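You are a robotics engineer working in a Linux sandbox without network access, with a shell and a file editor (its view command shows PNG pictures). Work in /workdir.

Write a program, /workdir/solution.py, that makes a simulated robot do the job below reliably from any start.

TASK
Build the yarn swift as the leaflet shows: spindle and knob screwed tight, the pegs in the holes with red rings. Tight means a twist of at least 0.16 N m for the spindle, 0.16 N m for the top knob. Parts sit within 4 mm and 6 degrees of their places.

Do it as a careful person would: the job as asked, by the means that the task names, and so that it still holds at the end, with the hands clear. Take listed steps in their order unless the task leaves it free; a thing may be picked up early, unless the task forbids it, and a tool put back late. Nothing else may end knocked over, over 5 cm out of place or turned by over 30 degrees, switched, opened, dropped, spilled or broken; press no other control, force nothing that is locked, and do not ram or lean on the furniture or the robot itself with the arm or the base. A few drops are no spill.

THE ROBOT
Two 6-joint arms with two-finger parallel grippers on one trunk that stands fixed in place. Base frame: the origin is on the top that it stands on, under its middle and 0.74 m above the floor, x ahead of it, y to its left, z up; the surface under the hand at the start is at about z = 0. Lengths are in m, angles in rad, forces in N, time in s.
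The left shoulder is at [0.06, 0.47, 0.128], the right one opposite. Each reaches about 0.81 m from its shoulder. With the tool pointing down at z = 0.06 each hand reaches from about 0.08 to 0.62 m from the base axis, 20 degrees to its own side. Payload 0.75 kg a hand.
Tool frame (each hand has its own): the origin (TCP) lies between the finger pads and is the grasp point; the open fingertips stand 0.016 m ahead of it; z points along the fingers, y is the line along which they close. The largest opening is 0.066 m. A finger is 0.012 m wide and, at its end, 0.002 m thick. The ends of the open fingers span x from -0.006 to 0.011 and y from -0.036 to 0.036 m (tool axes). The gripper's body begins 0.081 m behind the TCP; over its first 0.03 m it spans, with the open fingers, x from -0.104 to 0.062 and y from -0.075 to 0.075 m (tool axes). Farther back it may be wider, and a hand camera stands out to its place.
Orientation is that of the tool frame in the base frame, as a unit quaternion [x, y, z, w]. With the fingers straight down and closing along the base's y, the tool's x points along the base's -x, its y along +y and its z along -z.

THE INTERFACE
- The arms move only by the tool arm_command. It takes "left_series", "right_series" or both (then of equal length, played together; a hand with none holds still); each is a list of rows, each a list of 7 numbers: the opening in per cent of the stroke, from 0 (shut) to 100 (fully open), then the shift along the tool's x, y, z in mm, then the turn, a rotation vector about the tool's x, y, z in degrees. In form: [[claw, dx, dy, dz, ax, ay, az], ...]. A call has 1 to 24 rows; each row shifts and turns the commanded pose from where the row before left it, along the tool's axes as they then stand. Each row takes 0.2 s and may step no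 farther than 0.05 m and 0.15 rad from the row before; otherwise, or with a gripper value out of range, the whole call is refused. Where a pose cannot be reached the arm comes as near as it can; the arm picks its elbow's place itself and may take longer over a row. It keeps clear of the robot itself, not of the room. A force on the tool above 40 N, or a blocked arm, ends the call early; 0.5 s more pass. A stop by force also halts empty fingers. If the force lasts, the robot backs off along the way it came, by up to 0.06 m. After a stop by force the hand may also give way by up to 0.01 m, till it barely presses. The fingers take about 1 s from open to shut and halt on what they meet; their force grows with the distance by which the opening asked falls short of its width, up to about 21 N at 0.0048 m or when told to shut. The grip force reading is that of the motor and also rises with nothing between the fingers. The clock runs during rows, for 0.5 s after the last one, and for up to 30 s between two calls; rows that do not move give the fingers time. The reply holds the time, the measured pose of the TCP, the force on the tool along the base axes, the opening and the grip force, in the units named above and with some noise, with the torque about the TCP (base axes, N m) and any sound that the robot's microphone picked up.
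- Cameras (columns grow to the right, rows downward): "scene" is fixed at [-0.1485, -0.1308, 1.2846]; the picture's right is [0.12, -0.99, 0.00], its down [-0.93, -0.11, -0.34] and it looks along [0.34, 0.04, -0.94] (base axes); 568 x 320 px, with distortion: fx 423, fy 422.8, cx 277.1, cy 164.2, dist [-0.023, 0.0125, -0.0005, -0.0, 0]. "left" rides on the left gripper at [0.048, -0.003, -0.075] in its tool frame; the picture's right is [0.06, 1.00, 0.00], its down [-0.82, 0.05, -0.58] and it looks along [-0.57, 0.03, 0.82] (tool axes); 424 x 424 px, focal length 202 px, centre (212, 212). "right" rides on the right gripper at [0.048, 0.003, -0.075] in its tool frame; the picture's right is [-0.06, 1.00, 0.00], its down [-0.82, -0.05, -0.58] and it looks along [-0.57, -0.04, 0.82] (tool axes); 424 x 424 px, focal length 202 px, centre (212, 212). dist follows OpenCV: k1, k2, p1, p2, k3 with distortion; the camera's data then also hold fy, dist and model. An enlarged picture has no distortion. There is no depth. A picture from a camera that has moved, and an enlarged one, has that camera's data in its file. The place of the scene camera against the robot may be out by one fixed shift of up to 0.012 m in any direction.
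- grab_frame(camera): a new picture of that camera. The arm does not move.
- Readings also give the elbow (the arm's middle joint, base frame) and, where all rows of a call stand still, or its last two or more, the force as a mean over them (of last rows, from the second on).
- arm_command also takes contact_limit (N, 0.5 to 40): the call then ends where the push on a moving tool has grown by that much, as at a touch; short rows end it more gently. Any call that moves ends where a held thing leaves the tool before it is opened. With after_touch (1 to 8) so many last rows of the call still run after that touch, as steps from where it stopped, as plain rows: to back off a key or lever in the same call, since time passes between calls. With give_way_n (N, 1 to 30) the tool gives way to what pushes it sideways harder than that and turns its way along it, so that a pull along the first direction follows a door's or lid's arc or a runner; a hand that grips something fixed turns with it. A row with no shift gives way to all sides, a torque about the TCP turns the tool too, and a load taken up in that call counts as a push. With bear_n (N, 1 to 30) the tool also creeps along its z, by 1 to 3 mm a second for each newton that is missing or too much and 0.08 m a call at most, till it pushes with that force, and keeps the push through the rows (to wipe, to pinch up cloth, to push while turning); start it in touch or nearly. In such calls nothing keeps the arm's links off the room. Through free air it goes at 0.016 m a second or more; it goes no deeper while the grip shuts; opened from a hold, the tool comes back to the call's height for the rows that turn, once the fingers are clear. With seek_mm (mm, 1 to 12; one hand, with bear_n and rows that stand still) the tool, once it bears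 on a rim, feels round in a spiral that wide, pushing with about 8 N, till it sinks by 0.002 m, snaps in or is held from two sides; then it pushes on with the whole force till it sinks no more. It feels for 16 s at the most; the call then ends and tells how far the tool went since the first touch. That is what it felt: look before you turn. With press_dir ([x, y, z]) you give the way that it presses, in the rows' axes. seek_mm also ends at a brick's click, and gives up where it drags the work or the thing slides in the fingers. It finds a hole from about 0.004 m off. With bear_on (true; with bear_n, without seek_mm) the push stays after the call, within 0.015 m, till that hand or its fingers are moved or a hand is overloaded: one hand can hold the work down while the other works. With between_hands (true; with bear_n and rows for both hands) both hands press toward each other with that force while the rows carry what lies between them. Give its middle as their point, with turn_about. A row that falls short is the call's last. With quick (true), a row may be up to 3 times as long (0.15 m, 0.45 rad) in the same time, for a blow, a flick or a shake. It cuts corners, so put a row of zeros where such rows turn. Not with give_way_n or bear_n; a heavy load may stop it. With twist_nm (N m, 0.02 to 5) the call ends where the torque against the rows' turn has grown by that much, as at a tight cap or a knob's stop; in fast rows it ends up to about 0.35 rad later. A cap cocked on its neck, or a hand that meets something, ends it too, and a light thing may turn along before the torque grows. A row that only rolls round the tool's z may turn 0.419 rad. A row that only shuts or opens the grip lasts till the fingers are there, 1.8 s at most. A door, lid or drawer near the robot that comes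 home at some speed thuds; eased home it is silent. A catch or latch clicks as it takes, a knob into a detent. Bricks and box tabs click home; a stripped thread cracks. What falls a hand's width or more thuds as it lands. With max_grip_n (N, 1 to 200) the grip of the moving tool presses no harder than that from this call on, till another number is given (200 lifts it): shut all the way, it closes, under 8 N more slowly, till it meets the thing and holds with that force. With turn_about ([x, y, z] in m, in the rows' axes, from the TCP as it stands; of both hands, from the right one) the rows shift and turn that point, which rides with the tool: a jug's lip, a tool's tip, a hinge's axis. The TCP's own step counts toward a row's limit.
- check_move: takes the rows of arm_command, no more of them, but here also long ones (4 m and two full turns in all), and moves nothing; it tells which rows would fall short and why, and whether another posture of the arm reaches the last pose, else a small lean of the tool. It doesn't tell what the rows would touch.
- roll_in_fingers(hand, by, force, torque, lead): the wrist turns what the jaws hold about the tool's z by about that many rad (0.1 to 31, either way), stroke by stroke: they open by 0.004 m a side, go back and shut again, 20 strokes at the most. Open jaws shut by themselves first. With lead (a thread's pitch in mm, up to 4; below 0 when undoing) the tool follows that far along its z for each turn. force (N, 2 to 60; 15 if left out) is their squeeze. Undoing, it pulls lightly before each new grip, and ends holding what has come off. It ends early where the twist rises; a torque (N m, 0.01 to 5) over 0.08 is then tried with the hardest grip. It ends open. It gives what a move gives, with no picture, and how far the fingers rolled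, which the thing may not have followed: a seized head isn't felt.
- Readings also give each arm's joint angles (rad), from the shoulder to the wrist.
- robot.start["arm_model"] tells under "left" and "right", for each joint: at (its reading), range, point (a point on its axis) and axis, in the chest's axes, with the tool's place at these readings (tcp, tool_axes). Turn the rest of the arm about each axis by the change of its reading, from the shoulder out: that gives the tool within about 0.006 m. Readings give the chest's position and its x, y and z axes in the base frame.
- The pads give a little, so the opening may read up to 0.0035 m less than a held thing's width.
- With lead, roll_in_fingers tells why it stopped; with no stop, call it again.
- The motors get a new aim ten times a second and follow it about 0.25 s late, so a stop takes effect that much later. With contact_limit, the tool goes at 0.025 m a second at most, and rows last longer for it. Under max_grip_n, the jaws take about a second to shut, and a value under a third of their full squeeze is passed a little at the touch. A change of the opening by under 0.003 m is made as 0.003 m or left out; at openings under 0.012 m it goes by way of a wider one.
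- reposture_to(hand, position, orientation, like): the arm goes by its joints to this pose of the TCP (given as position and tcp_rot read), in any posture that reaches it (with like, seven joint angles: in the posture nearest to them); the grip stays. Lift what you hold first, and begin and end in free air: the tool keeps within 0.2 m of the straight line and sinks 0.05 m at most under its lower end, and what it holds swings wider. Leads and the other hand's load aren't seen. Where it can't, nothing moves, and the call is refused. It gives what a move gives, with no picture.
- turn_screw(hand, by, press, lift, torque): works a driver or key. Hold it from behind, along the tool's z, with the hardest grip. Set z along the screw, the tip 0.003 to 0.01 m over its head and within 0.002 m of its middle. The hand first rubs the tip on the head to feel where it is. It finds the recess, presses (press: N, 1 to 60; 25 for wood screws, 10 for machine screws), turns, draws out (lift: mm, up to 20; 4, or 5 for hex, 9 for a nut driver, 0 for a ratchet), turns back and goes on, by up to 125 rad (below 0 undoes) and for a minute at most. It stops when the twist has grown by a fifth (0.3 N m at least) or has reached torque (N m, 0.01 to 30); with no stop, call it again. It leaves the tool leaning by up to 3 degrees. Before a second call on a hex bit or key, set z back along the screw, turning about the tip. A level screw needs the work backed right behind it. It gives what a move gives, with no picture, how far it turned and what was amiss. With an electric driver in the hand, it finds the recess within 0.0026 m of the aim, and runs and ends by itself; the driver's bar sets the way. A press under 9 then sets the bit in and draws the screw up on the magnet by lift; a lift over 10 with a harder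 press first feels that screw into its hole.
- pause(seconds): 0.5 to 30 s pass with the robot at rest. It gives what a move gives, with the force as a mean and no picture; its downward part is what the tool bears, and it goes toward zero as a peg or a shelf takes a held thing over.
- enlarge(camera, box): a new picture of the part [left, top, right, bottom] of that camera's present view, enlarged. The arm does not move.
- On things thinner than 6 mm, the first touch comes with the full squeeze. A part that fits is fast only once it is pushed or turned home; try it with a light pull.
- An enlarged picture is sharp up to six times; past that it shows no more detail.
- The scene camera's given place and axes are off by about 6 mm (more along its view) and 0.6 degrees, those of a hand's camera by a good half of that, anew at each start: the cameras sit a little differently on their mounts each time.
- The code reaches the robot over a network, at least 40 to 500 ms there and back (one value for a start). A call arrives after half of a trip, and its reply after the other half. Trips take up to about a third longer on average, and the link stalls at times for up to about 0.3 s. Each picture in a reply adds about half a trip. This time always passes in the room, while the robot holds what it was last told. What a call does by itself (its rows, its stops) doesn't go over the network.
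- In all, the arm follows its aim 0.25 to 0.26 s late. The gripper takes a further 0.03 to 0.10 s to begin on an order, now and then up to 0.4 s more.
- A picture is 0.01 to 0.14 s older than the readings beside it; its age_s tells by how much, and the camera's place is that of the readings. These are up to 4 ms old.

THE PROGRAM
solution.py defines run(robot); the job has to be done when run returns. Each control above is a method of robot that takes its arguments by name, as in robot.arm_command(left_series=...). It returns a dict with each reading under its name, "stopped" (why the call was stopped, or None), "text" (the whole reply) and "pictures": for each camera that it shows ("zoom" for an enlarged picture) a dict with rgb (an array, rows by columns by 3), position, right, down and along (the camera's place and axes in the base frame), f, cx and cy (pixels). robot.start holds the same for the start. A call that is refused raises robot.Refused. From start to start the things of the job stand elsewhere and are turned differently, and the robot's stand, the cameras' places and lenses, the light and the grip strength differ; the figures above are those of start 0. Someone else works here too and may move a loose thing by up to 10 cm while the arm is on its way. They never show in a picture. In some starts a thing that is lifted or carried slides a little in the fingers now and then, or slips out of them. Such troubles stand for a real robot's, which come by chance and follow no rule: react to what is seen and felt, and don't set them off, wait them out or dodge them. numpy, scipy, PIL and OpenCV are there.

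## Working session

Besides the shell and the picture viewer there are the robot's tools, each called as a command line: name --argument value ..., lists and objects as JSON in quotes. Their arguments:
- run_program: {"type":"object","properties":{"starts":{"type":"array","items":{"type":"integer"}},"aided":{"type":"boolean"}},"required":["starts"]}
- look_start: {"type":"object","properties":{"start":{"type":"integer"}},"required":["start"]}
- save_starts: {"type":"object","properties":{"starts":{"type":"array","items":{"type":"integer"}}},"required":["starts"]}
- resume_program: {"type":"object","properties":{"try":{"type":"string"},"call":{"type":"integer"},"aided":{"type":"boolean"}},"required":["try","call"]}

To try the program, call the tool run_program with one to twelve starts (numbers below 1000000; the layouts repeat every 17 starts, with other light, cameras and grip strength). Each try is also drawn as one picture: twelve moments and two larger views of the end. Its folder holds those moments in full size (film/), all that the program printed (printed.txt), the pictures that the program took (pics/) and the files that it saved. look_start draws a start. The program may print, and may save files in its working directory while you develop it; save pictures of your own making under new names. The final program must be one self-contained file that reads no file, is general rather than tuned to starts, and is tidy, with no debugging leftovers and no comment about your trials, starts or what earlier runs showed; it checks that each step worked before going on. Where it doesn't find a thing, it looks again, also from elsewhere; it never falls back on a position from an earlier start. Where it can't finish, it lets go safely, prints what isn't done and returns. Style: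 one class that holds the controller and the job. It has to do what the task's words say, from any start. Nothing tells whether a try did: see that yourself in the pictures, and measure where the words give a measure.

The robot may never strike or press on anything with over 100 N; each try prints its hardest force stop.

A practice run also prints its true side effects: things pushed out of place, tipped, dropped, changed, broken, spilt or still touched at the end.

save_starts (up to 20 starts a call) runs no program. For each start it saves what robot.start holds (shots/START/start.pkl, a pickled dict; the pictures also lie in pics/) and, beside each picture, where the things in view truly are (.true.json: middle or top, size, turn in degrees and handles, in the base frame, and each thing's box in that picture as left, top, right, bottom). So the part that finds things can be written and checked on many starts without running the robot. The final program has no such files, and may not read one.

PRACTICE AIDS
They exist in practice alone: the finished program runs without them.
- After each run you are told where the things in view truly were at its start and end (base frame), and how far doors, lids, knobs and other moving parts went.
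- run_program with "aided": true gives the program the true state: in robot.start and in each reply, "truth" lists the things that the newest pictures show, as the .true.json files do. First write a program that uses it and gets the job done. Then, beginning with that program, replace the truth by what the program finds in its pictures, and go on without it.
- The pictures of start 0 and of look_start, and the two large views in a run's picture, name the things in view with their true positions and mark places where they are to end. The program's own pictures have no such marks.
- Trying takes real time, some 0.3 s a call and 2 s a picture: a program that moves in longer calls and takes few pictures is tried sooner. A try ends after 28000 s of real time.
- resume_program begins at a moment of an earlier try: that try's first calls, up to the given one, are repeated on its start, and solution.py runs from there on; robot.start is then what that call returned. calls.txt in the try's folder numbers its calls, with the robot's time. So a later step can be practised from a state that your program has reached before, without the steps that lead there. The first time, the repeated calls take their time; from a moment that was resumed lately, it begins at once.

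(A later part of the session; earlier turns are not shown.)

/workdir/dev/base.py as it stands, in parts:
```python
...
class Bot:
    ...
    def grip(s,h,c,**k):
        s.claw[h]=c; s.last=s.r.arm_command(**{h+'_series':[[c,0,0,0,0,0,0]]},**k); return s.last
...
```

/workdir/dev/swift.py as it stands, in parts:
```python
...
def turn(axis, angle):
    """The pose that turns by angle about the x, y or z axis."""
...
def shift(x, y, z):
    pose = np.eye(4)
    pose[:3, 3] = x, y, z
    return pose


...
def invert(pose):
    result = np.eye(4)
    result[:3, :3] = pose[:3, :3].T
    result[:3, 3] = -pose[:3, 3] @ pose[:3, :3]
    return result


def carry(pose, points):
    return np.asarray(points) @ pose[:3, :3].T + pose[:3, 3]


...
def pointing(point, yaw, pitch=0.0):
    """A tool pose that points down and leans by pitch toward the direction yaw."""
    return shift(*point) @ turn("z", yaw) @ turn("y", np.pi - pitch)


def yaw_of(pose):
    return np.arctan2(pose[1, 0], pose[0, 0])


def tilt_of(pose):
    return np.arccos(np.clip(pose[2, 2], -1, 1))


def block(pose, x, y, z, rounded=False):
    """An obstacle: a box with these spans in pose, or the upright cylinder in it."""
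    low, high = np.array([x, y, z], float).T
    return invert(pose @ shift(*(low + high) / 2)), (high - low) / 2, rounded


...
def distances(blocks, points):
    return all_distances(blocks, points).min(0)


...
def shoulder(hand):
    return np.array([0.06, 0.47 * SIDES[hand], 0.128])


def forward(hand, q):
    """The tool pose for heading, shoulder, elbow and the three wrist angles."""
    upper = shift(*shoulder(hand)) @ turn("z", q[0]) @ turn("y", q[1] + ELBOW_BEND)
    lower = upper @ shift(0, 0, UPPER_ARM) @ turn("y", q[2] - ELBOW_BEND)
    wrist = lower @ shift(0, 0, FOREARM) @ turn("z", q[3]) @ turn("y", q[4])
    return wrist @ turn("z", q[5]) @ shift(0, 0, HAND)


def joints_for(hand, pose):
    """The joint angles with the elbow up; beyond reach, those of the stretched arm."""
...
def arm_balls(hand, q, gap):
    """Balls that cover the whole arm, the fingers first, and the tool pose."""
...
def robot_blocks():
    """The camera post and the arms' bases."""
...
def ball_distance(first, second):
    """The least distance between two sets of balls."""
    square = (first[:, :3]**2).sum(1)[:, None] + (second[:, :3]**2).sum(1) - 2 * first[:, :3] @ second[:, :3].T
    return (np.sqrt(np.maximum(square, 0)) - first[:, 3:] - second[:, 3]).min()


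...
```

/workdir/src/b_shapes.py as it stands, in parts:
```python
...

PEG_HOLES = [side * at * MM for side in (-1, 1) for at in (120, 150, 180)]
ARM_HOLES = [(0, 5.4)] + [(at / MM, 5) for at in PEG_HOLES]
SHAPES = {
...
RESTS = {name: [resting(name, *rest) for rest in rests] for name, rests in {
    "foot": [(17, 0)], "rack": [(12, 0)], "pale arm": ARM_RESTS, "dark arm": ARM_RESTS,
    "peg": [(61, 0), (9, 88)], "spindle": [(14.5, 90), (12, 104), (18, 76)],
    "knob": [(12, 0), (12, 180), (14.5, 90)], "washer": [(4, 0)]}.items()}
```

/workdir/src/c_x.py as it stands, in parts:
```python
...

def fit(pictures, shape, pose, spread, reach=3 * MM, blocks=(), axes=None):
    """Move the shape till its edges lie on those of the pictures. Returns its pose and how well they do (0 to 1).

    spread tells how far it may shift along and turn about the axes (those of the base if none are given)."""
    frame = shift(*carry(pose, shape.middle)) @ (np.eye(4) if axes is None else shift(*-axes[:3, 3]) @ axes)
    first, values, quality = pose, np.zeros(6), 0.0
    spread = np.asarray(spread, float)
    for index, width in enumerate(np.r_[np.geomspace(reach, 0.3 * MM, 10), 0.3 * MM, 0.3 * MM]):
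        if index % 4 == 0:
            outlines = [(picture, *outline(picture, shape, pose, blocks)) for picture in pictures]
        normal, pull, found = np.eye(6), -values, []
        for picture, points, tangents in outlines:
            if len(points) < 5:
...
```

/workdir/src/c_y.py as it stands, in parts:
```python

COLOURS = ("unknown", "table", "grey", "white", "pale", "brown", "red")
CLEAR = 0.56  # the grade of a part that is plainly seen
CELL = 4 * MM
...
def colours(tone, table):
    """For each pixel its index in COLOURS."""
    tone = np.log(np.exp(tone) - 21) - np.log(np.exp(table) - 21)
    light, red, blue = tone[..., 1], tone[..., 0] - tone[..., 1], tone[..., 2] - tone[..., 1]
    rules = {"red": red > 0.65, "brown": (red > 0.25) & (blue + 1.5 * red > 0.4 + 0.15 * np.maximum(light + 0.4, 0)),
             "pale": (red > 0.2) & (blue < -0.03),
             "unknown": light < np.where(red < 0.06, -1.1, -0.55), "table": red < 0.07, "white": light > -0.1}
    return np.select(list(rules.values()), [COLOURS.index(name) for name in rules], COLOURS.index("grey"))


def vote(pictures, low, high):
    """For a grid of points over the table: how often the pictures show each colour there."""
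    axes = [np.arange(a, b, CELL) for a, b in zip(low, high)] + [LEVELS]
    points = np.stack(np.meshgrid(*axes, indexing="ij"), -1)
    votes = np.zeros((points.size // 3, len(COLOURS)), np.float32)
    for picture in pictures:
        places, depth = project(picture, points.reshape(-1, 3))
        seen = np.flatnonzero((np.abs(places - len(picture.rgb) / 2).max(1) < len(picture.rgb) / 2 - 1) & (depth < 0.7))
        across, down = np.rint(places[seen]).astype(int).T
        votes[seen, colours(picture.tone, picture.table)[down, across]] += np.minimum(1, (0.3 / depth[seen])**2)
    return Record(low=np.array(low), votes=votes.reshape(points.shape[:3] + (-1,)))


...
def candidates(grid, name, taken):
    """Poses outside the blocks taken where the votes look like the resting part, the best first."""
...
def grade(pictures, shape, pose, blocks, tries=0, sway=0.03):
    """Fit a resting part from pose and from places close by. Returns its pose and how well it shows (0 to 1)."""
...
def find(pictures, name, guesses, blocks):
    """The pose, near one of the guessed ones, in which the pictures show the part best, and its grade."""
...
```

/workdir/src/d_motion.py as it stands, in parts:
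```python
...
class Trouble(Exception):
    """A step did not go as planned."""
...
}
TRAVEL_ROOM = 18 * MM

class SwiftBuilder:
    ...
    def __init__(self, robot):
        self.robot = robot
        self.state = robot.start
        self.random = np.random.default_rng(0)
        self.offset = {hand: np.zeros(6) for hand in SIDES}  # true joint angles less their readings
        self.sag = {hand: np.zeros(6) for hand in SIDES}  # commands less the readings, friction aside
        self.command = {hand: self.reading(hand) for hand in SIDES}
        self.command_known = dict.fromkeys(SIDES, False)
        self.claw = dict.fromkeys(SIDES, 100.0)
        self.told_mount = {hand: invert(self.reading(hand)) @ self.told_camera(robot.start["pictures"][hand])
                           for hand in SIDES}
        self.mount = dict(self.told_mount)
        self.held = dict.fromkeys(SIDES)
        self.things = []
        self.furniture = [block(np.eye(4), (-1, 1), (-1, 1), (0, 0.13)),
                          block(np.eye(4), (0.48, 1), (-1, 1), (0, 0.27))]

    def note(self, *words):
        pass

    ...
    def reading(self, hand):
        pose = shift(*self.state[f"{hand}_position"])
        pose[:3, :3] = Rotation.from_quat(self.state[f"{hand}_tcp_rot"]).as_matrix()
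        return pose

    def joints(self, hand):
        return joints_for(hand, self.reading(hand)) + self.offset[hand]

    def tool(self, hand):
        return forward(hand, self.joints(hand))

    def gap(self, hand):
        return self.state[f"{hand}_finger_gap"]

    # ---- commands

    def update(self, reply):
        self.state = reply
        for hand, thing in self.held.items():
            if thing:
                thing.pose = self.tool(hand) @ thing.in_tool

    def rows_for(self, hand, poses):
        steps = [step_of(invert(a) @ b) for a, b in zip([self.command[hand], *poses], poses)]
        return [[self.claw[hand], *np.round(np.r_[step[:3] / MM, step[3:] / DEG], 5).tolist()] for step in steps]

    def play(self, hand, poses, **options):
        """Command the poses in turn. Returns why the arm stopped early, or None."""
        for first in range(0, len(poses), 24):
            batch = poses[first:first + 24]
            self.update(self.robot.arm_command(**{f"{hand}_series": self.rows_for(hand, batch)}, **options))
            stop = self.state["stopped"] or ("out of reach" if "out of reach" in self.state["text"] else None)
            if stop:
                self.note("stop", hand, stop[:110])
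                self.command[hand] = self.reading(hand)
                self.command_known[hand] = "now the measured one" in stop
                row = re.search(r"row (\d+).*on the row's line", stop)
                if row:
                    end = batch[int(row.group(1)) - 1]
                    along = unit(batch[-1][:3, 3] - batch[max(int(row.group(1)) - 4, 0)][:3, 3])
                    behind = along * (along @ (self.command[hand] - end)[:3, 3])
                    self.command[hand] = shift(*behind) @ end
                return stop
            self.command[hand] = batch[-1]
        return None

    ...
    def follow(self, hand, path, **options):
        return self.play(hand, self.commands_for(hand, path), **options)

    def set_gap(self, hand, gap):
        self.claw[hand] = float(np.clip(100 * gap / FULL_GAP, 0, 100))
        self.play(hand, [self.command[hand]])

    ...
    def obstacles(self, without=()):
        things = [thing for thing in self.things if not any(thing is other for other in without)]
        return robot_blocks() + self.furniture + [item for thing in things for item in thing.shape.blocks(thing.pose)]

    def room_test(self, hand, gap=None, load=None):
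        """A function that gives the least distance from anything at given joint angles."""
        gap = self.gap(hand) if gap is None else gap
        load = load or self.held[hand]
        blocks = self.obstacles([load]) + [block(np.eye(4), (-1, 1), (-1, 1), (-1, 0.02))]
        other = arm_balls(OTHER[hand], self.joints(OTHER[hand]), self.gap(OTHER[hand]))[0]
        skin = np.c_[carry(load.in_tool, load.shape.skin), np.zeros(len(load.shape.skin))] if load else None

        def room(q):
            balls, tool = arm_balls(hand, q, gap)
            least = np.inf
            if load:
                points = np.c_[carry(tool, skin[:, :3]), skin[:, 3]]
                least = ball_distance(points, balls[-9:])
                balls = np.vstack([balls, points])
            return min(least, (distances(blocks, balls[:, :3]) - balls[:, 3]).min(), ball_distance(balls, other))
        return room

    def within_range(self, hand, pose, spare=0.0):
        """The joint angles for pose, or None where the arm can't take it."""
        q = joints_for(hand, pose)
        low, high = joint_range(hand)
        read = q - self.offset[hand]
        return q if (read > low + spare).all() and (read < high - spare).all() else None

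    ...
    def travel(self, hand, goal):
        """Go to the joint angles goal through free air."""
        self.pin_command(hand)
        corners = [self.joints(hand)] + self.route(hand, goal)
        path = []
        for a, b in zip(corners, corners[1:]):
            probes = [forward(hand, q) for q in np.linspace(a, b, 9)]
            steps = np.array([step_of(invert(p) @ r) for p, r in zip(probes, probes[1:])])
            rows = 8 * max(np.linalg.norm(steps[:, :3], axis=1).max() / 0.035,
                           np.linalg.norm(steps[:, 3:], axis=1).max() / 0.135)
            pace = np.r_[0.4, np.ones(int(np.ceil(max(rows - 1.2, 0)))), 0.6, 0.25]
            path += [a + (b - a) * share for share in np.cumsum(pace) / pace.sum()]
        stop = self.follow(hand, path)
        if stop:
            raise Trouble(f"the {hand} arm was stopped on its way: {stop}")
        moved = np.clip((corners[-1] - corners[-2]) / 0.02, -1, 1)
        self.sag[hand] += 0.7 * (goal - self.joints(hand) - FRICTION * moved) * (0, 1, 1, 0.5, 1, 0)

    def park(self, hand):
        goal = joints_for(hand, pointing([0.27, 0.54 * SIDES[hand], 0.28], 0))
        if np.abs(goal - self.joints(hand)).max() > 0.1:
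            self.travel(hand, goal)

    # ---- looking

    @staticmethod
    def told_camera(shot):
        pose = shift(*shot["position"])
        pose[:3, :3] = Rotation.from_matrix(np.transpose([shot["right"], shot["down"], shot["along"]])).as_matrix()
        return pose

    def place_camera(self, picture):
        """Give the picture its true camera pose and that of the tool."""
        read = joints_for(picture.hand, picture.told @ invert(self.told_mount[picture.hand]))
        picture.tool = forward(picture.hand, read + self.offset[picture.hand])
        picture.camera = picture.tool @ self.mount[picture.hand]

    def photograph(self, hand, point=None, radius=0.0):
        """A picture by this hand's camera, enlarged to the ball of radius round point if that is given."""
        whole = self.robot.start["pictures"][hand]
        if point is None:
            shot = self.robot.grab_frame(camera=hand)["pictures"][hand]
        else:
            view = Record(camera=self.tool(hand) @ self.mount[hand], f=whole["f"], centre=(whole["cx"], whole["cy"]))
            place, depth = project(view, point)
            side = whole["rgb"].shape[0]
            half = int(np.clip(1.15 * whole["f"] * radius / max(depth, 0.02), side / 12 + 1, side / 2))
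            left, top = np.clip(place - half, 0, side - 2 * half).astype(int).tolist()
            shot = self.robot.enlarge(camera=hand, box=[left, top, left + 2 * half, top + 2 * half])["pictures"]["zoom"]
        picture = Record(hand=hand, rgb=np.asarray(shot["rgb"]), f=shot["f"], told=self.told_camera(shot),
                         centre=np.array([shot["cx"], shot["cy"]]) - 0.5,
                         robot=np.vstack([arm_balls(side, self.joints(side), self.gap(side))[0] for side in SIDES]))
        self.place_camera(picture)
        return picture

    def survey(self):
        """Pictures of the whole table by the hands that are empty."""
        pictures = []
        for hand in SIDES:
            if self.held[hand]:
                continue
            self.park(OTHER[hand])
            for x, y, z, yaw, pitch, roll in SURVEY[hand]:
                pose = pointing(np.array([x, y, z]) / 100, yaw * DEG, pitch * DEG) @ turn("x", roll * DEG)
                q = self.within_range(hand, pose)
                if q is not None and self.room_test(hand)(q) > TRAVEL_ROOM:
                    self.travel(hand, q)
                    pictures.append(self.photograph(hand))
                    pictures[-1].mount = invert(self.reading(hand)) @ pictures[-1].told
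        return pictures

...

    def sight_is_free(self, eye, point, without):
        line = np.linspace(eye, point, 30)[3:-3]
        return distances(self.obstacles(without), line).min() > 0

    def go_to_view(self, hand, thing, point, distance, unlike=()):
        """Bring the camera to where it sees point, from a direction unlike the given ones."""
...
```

View /workdir/view/a.png

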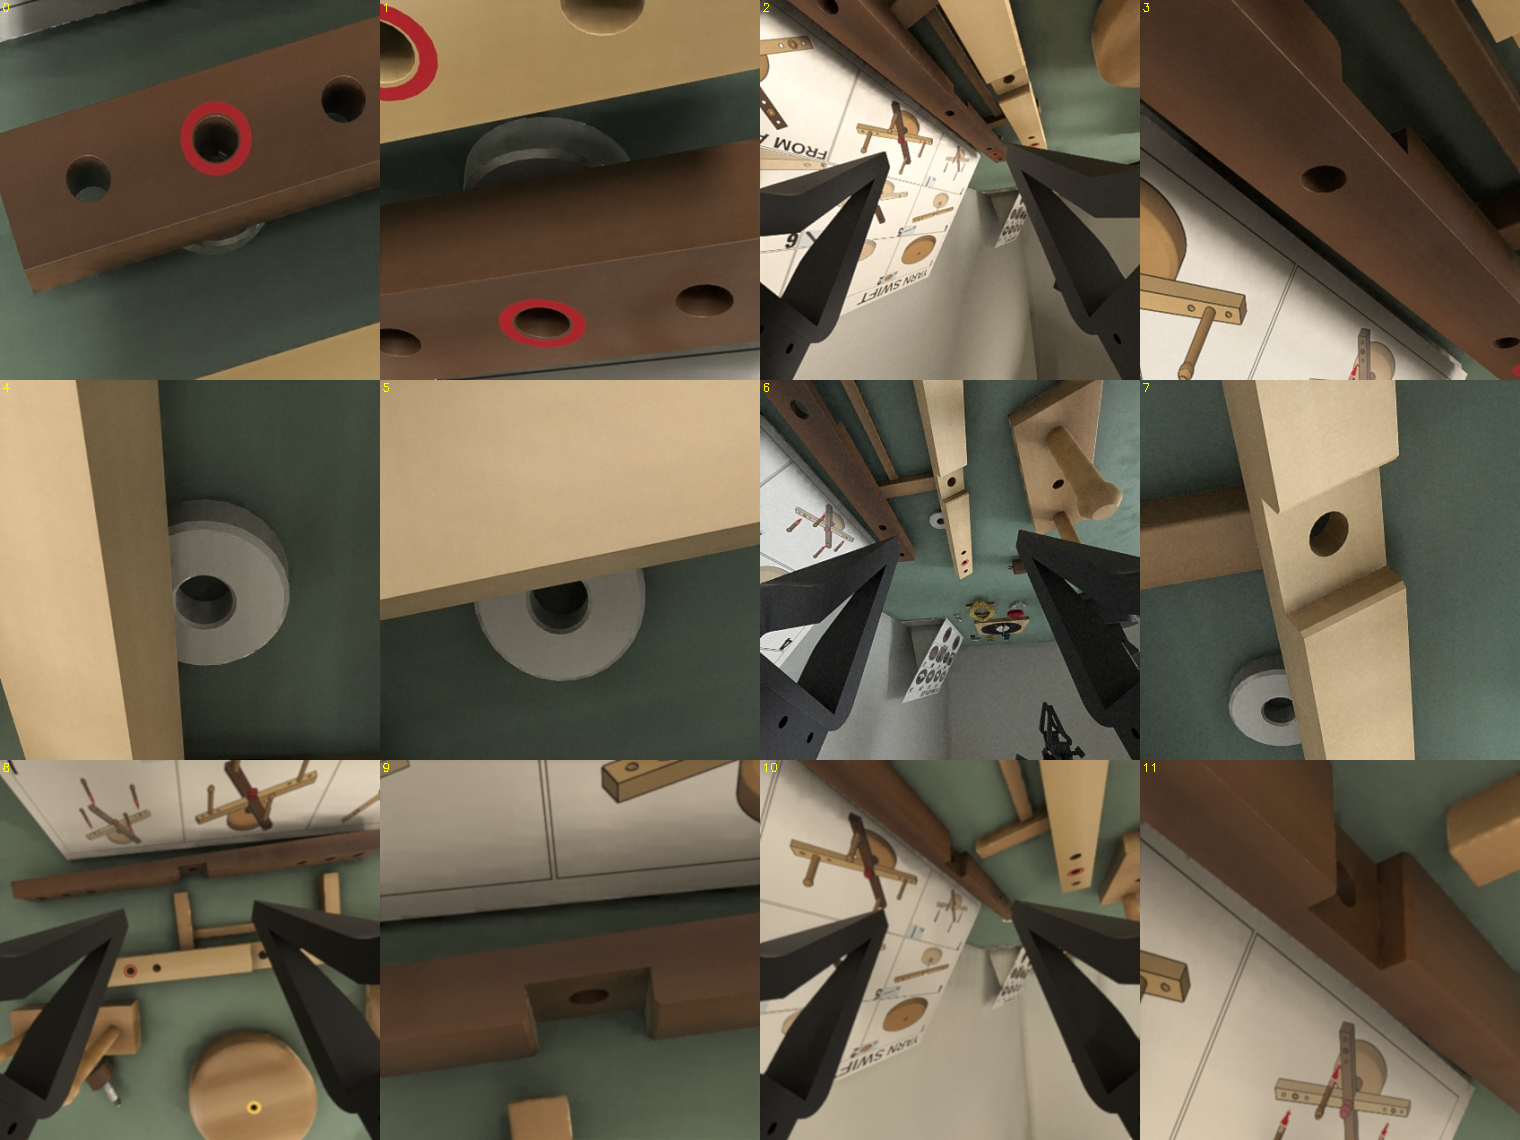

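```bash
cd /workdir; python - <<'E'
import re
s=open('src/b_shapes.py').read()
s=s.replace('''PEG_HOLES = [''','''def joined(things):
    """One shape, in the axes of the first, for things that are fixed to each other."""
    parts = [(thing.shape, invert(things[0].pose) @ thing.pose) for thing in things]

    def edges(eye):
        found = [(pose, *shape.edges(carry(invert(pose), eye))) for shape, pose in parts]
        return (np.vstack([carry(pose, points) for pose, points, _ in found]),
                np.vstack([tangents @ pose[:3, :3].T for pose, _, tangents in found]))

    return Record(edges=edges, middle=things[0].shape.middle,
                  inside=lambda points: np.any([shape.inside(carry(invert(pose), points)) for shape, pose in parts], 0))


PEG_HOLES = [''')
s=s.replace('ARM_HOLES = [(0, 5.4)] + [(at / MM, 5) for at in PEG_HOLES]','ARM_HOLES = [(0, 5.3)] + [(at / MM, 4.7) for at in PEG_HOLES]')
s+='''

def grips(width, place, pitches, ahead=0.0, rolls=(0,), final=True, cost=0.0):
    """Tool poses in a part's axes that hold its point place (mm) this far ahead of the TCP, at several pitches."""
    return [Record(width=width * MM, final=final, cost=cost + 0.006 * abs(pitch) * final,
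                   tool=shift(*np.array(place) * MM) @ turn("x", roll * DEG) @ turn("y", (180 - pitch) * DEG)
                   @ shift(0, 0, (8 * abs(np.sin(2 * pitch * DEG)) - ahead) * -MM))
            for pitch in pitches for roll in rolls]


ARM_GRIPS = (grips(30, (32, 0, 9), (0, -12, 12, -25, 25, -38), 10)
             + grips(18, (45, 0, 9), (0, -20, 20, -35), 5, (90, -90), False)
             + grips(30, (45, 0, 9), (0, -20, 20, -35), 10, (180,), False))
GRIPS = {
    "spindle": grips(10, (0, 0, 51), (0,)) + grips(29, (0, 0, 21), (90, -90, 65, -65, 115, -115), 5, final=False),
    "washer": grips(32, (0, 0, 4.5), (0, -12, 12, -24, 24, -36, 36), 13),
    "pale arm": ARM_GRIPS,
    "dark arm": ARM_GRIPS,
    "knob": grips(29, (0, 0, 12), (0,), 8) + grips(29, (0, 0, 12), (-15, 15, -30, 30, -45, 45, 90, -90), 6, final=False)
    + grips(29, (0, 0, 9), (180, 155, -155), 10, final=False),
    "peg": grips(21, (0, 0, 97), (0, -12, 15, 30, 42), 4) + grips(16, (0, 0, 58), (55, -70, -90), 9, cost=0.4)
    + grips(16, (0, 0, 58), (90,), 9, final=False),
}
'''
s=s.replace("@ shift(0, 0, (8 * abs(np.sin(2 * pitch * DEG)) - ahead) * -MM))","@ shift(0, 0, -(ahead + 4 * abs(np.sin(2 * pitch * DEG))) * MM))")
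open('src/b_shapes.py','w').write(s)

s=open('src/c_x.py').read()
s=s.replace("blocks=(), axes=None):","blocks=(), frame=None):").replace('''spread tells how far it may shift along and turn about the axes (those of the base if none are given)."""
    frame = shift(*carry(pose, shape.middle)) @ (np.eye(4) if axes is None else shift(*-axes[:3, 3]) @ axes)''','''spread tells how far it may shift along and turn about the axes of frame (else upright ones in its middle)."""
    frame = shift(*carry(pose, shape.middle)) if frame is None else frame''')
open('src/c_x.py','w').write(s)
s=open('src/c_y.py').read()
s=s.replace('"table", "grey", "white"','"table", "white"').replace(''', "white": light > -0.1}''','}').replace('COLOURS.index("grey")','COLOURS.index("white")')
open('src/c_y.py','w').write(s)

s=open('src/d_motion.py').read()
s=s.replace('''        self.claw = dict''','''        self.aim = {hand: self.joints(hand) for hand in SIDES}  # the joint angles last wanted
        self.lead = {hand: np.zeros(6) for hand in SIDES}  # what was added to them against friction
        self.claw = dict''')
s=s.replace('''        self.held = dict''','''        self.lens = {hand: robot.start["pictures"][hand] for hand in SIDES}
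        self.table = dict.fromkeys(SIDES)  # the table's colour in each camera
        self.bare = np.zeros(np.ceil((TABLE[1] - TABLE[0]) / CELL).astype(int))  # how often each spot was seen bare
        self.held = dict''')
s=s.replace('TRAVEL_ROOM = 18 * MM','TABLE = np.array([[-0.02, -0.7], [0.66, 0.5]])\nTRAVEL_ROOM = 18 * MM')
s=s.replace('''            if thing:
                thing.pose = self.tool(hand) @ thing.in_tool
''','''            if thing and self.gap(hand) < thing.grip.width / 2 - MM:
                self.held[hand] = None
                raise Trouble(f"the {thing.name} slipped out of the {hand} hand")
            if thing:
                thing.pose = self.tool(hand) @ thing.in_tool
''')
a=s.index('    def room_test'); b=s.index('    def within_range')
s=s[:a]+'''    def room_test(self, hand, gap=None, without=None, floor=0.02):
        """A function that gives the least distance from anything at given joint angles.

        With a gap it is for planning: the hand counts as empty, and the other arm as out of the way."""
        load = self.held[hand] if gap is None else None
        blocks = self.obstacles([load, without]) + [block(np.eye(4), (-1, 1), (-1, 1), (-1, floor))]
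        other = self.balls(OTHER[hand]) if gap is None else None

        def room(q):
            balls, tool = arm_balls(hand, q, self.gap(hand) if gap is None else gap)
            least = np.inf
            if load:
                skin = np.c_[carry(tool @ load.in_tool, load.shape.skin), np.zeros(len(load.shape.skin))]
                least = ball_distance(skin, balls[-9:])
                balls = np.vstack([balls, skin])
            if other is not None:
                least = min(least, ball_distance(balls, other))
            return min(least, (distances(blocks, balls[:, :3]) - balls[:, 3]).min())
        return room

'''+s[b:]
s=s.replace('''    # ---- commands
''','''    def balls(self, hand):
        return arm_balls(hand, self.joints(hand), self.gap(hand))[0]

    # ---- commands
''')
s=s.replace('''            self.update(self.robot.arm_command(**{f"{hand}_series": self.rows_for(hand, batch)}, **options))
            stop = self.state["stopped"] or ("out of reach" if "out of reach" in self.state["text"] else None)
            if stop:
                self.note("stop", hand, stop[:110])
                self.command[hand] = self.reading(hand)
''','''            self.state = self.robot.arm_command(**{f"{hand}_series": self.rows_for(hand, batch)}, **options)
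            stop = self.state["stopped"] or ("out of reach" if "out of reach" in self.state["text"] else None)
            self.command[hand] = batch[-1]
            if stop:
                self.note("stop", hand, stop[:150])
                self.command[hand], self.aim[hand] = self.reading(hand), self.joints(hand)
''').replace('''                return stop
            self.command[hand] = batch[-1]
''','''            self.update(self.state)
            if stop:
                return stop
''')
s=s.replace('''        self.sag[hand] += 0.7 * (goal - self.joints(hand) - FRICTION * moved) * (0, 1, 1, 0.5, 1, 0)
''','''        self.sag[hand] += 0.7 * (goal - self.joints(hand) - FRICTION * moved)
        self.aim[hand], self.lead[hand] = self.joints(hand), FRICTION * moved

    def land(self, hand, pose, point=(0, 0, 0), away=UP, within=1.2 * MM):
        """Come to rest at pose, always from the same side, till the tool's point is within this of its line."""
        for attempt in range(9):
            wanted = shift(*away * (6 * MM if attempt == 0 and within < MM else 0)) @ pose
            goal = joints_for(hand, wanted)
            back = joints_for(hand, shift(*0.012 * away) @ wanted) - goal
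            back = np.sign(back + 1e-3 * SIDES[hand]) * np.maximum(np.abs(back), 0.032)
            self.aim[hand], self.lead[hand] = goal, -FRICTION * np.sign(back)
            path = [goal + self.lead[hand] + back * share for share in (1, 1, 0.7, 0.45, 0.25, 0.1, 0)]
            stop = self.follow(hand, path)
            if stop:
                raise Trouble(f"the {hand} arm was stopped near its goal: {stop}")
            miss = carry(self.tool(hand), point) - carry(pose, point)
            self.note("  land", miss / MM)
            if max(np.linalg.norm(np.cross(miss, away)), 0.4 * abs(miss @ away)) < within * (1 + 0.1 * attempt):
                return
            self.sag[hand] += (0.9 if attempt == 0 else 0.6) * (goal - self.joints(hand))

    def trace(self, hand, poses, **options):
        """Pass through the tool poses, leading each joint against its friction."""
        path = []
        for pose in poses:
            q = joints_for(hand, pose)
            self.lead[hand] = np.clip(self.lead[hand] + 20 * (q - self.aim[hand]), -FRICTION, FRICTION)
            self.aim[hand] = q
            path.append(q + self.lead[hand])
        return self.follow(hand, path, **options)

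    def slide(self, hand, way, step=6 * MM, **options):
        """Shift the tool along a straight line, by this much in each row."""
        start, count = forward(hand, self.aim[hand]), int(np.ceil(np.linalg.norm(way) / step))
        return self.trace(hand, [shift(*way * (index + 1) / count) @ start for index in range(count)], **options)

    def relax(self, hand):
        """Stop pressing: command the place where the tool is."""
        self.aim[hand], self.lead[hand] = self.joints(hand), np.zeros(6)
        self.follow(hand, [self.aim[hand]])
''')
s=s.replace('whole = self.robot.start["pictures"][hand]','whole = self.lens[hand]')
s=s.replace('''                         robot=np.vstack([arm_balls(side, self.joints(side), self.gap(side))[0] for side in SIDES]))
''','''                         robot=np.vstack([self.balls(side) for side in SIDES]), table=self.table[hand])
        picture.tone = np.log(cv2.GaussianBlur(picture.rgb.astype(np.float32), (0, 0), 0.7) + 25)
''')
s=s.replace('''            self.park(OTHER[hand])
            for x''','''            self.park(OTHER[hand])
            self.set_gap(hand, FULL_GAP)
            for x''')
s=s.replace('''        self.claw[hand] = float(np.clip(100 * gap / FULL_GAP, 0, 100))
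        self.play(hand, [self.command[hand]])''','''        claw = float(np.clip(100 * gap / FULL_GAP, 0, 100))
        if claw != self.claw[hand]:
            self.claw[hand] = claw
            self.play(hand, [self.command[hand]])''')
a=s.index('    def sight_is_free')
s=s[:a]+'''    def go_to_view(self, hand, point, distance, without=(), unlike=(), slant=30 * DEG):
        """Bring the camera to where it sees point, from a direction unlike the given ones. Returns that direction."""
        now, room, options = self.joints(hand), self.room_test(hand), []
        aim = np.array([-np.sin(10 * DEG), 0, np.cos(10 * DEG)])
        for away, yaw, pitch in itertools.product((1, 1.35, 1.8), range(0, 360, 15), (-45, -30, -10, 10, 25, 40, 55)):
            pose = pointing(point, yaw * DEG, pitch * DEG) @ shift(*-(self.mount[hand][:3, 3] + away * distance * aim))
            q = self.within_range(hand, pose, 0.03)
            sight = pose[:3, :3] @ aim
            if q is not None and all(sight @ other < np.cos(38 * DEG) for other in unlike):
                cost = 0.5 * np.abs(q - now).max() + 3 * (away - 1) + 3 * abs(np.arccos(-sight[2]) - slant)
                options.append((cost, q, sight, away * distance))
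        blocks, other = self.obstacles([*without, self.held[hand]]), self.balls(OTHER[hand])
        for _, q, sight, length in sorted(options, key=lambda option: option[0]):
            line = np.c_[point - np.outer(np.linspace(0.015, length, 30), sight), np.zeros(30)]
            if min(distances(blocks, line[:, :3]).min(), ball_distance(line, other)) > 4 * MM \\
                    and room(q) > TRAVEL_ROOM + 5 * MM:
                self.travel(hand, q)
                return sight
        return None
'''
open('src/d_motion.py','w').write(s)
E
cat > src/e_find.py <<'E'

    # ---- finding things

    def blocks_of(self, without):
        return [item for thing in self.things if not any(thing is other for other in without)
                for item in thing.shape.blocks(thing.pose)]

    def count_votes(self, pictures, centre=None, radius=0.0):
        """The colour votes for the whole table or round centre; notes where the table is bare."""
        first, last = np.zeros(2, int), np.array(self.bare.shape)
        if centre is not None:
            first, last = (np.clip((centre[:2] + side * radius - TABLE[0]) / CELL, 0, last).astype(int) for side in (-1, 1))
        grid = vote(pictures, TABLE[0] + first * CELL, last - first)
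        self.bare[first[0]:last[0], first[1]:last[1]] += grid.votes[:, :, 0, COLOURS.index("table")]
        return grid

    def is_bare(self, points):
        cells = np.clip(np.rint((points[..., :2] - TABLE[0]) / CELL).astype(int), 0, np.array(self.bare.shape) - 1)
        return self.bare[cells[..., 0], cells[..., 1]] > 0.8

    def detect(self, thing, pictures, grid=None, guesses=(), least=FAIR):
        """Look for the thing at the guessed poses and where the votes suggest it. Sets its pose if it is there."""
        hiding = self.blocks_of([thing]) + robot_blocks()
        guesses = list(guesses) + (candidates(grid, thing.name, hiding + self.furniture)[:16] if grid else [])
        pose, score = find(pictures, thing.name, guesses, hiding)
        self.note("detect", thing.name, round(score, 2), pose is not None and describe(thing.shape, pose))
        if score < least:
            return False
        thing.pose = upright_spin(thing.shape, pose)
        if not any(thing is other for other in self.things):
            self.things.append(thing)
        return True

    def forget(self, thing):
        self.things = [other for other in self.things if other is not thing]

    def stock(self, rack, pictures):
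        """Note the pegs that stand in the rack."""
        for peg in self.pegs:
            if peg.rack is rack:
                self.forget(peg)
                peg.rack = None
        for side in (-1, 1):
            peg = next((peg for peg in self.pegs if not self.known(peg)), None)
            if peg and self.detect(peg, pictures, guesses=[rack.pose @ shift(side * 50 * MM, 0, 8 * MM)], least=0.25):
                peg.rack = rack

    def known(self, thing):
        return any(thing is other for other in self.things)

    def take_stock(self, pictures):
        """Find in pictures of the whole table whatever is not known yet."""
        grid = self.count_votes(pictures)
        for thing in [self.foot, *self.racks, *self.parts.values(), *self.pegs]:
            if not self.known(thing) and self.detect(thing, pictures, grid) and thing.name == "rack":
                self.stock(thing, pictures)

    def free_hands(self, point):
        """The empty hands, the nearer one first."""
        return sorted((hand for hand in SIDES if not self.held[hand]),
                      key=lambda hand: np.linalg.norm(shoulder(hand) - point))

    def views_of(self, hand, point, distance, radii, count, without=()):
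        """Pictures from several directions, enlarged to each of the radii (None: whole) round point."""
        self.park(OTHER[hand])
        if not self.held[hand]:
            self.set_gap(hand, FULL_GAP)
        sights, pictures = [], []
        while len(sights) < count:
            sight = self.go_to_view(hand, point, distance, without, sights)
            if sight is None:
                break
            sights.append(sight)
            pictures += [self.photograph(hand, point if radius else None, radius) for radius in radii]
        return pictures

    def close_ups(self, thing, hand=None):
        point = carry(thing.pose, thing.shape.middle)
        radii = [thing.shape.size + 0.015] + [0.045] * (thing.shape.size > 0.1)
        for hand in [hand] if hand else self.free_hands(point):
            pictures = self.views_of(hand, point, 0.16 + 0.3 * thing.shape.size, radii, 2, [thing, *self.swift])
            if pictures:
                return pictures
        return []

    def search(self, thing):
        """Find a thing that isn't where it was: first round that place, then all over the table."""
        self.note("search", thing.name)
        if getattr(thing, "rack", None):
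            rack, thing.rack = thing.rack, None
            self.forget(thing)
            self.measure(rack)
            return
        point = carry(thing.pose, thing.shape.middle) * (1, 1, 0)
        for hand in self.free_hands(point)[:1]:
            pictures = self.views_of(hand, point + 0.02 * UP, 0.3, [None], 4, [thing])
            if pictures and self.detect(thing, pictures, self.count_votes(pictures, point, 0.2 + thing.shape.size)):
                return
        pictures = self.survey()
        if not self.detect(thing, pictures, self.count_votes(pictures)):
            self.forget(thing)
            raise Trouble(f"the {thing.name} is nowhere to be seen")

    def measure(self, thing):
        """Measure from close by how the thing lies, searching for it if it has gone."""
        for _ in range(3):
            pictures = self.close_ups(thing)
            if self.detect(thing, pictures, guesses=other_rests(thing)):
                if thing.name in GRIPS and thing.name != "washer" and not getattr(thing, "rack", None):
                    thing.pose = upright_spin(thing.shape, right_way_up(pictures, thing, self.blocks_of([thing])))
                if thing.name == "rack":
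                    self.stock(thing, self.views_of(pictures[0].hand, thing.pose[:3, 3] + 0.06 * UP, 0.22, [0.1], 2,
                                                    [thing, *self.pegs]))
                return
            self.search(thing)
            if not self.known(thing):
                break
        raise Trouble(f"the {thing.name} could not be measured")
E
cat >> src/c_y.py <<'E'


def describe(shape, pose):
    return np.r_[carry(pose, shape.middle) / MM, yaw_of(pose) / DEG, tilt_of(pose) / DEG].round(1)


def upright_spin(shape, pose):
    """The same pose of a round part, spun so that its y axis is level."""
    return pose @ turn("z", np.arctan2(pose[2, 1], pose[2, 0])) if shape.round and abs(pose[2, 2]) < 0.95 else pose


def other_rests(thing):
    """The thing's pose, and the other ways in which it could rest at the same place."""
    shape, pose = thing.shape, thing.pose
    lying = shape.round and abs(pose[2, 2]) < 0.7
    yaw = np.arctan2(pose[0, 2], -pose[1, 2]) if lying else yaw_of(pose)
    place = shift(*carry(pose, shape.middle)[:2], 0) @ turn("z", yaw)
    return [pose] + [place @ rest for rest in RESTS[thing.name] if lying or not shape.round or abs(rest[2, 2]) > 0.7]


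def right_way_up(pictures, thing, blocks):
    """The thing's pose or that pose turned over, whichever the pictures show better."""
    middle = shift(*thing.shape.middle)
    poses = [thing.pose, thing.pose @ middle @ turn("x", np.pi) @ invert(middle)]
    graded = [grade(pictures, thing.shape, pose, blocks, 2) for pose in poses]
    return max(graded, key=lambda item: item[1] + 0.02 * item[0][2, 2])[0]
E
python - <<'E'
s=open('/workdir/src/c_y.py').read()
s=s.replace('''def vote(pictures, low, high):''','def vote(pictures, low, counts):').replace("[np.arange(a, b, CELL) for a, b in zip(low, high)]","[start + CELL * np.arange(count) for start, count in zip(low, counts)]")
s=s.replace('CLEAR = 0.56  # the grade of a part that is plainly seen','FAIR, CLEAR = 0.36, 0.56  # the grades of a part that is seen well enough, and plainly')
open('/workdir/src/c_y.py','w').write(s)
E
```

```text
(no output)
```

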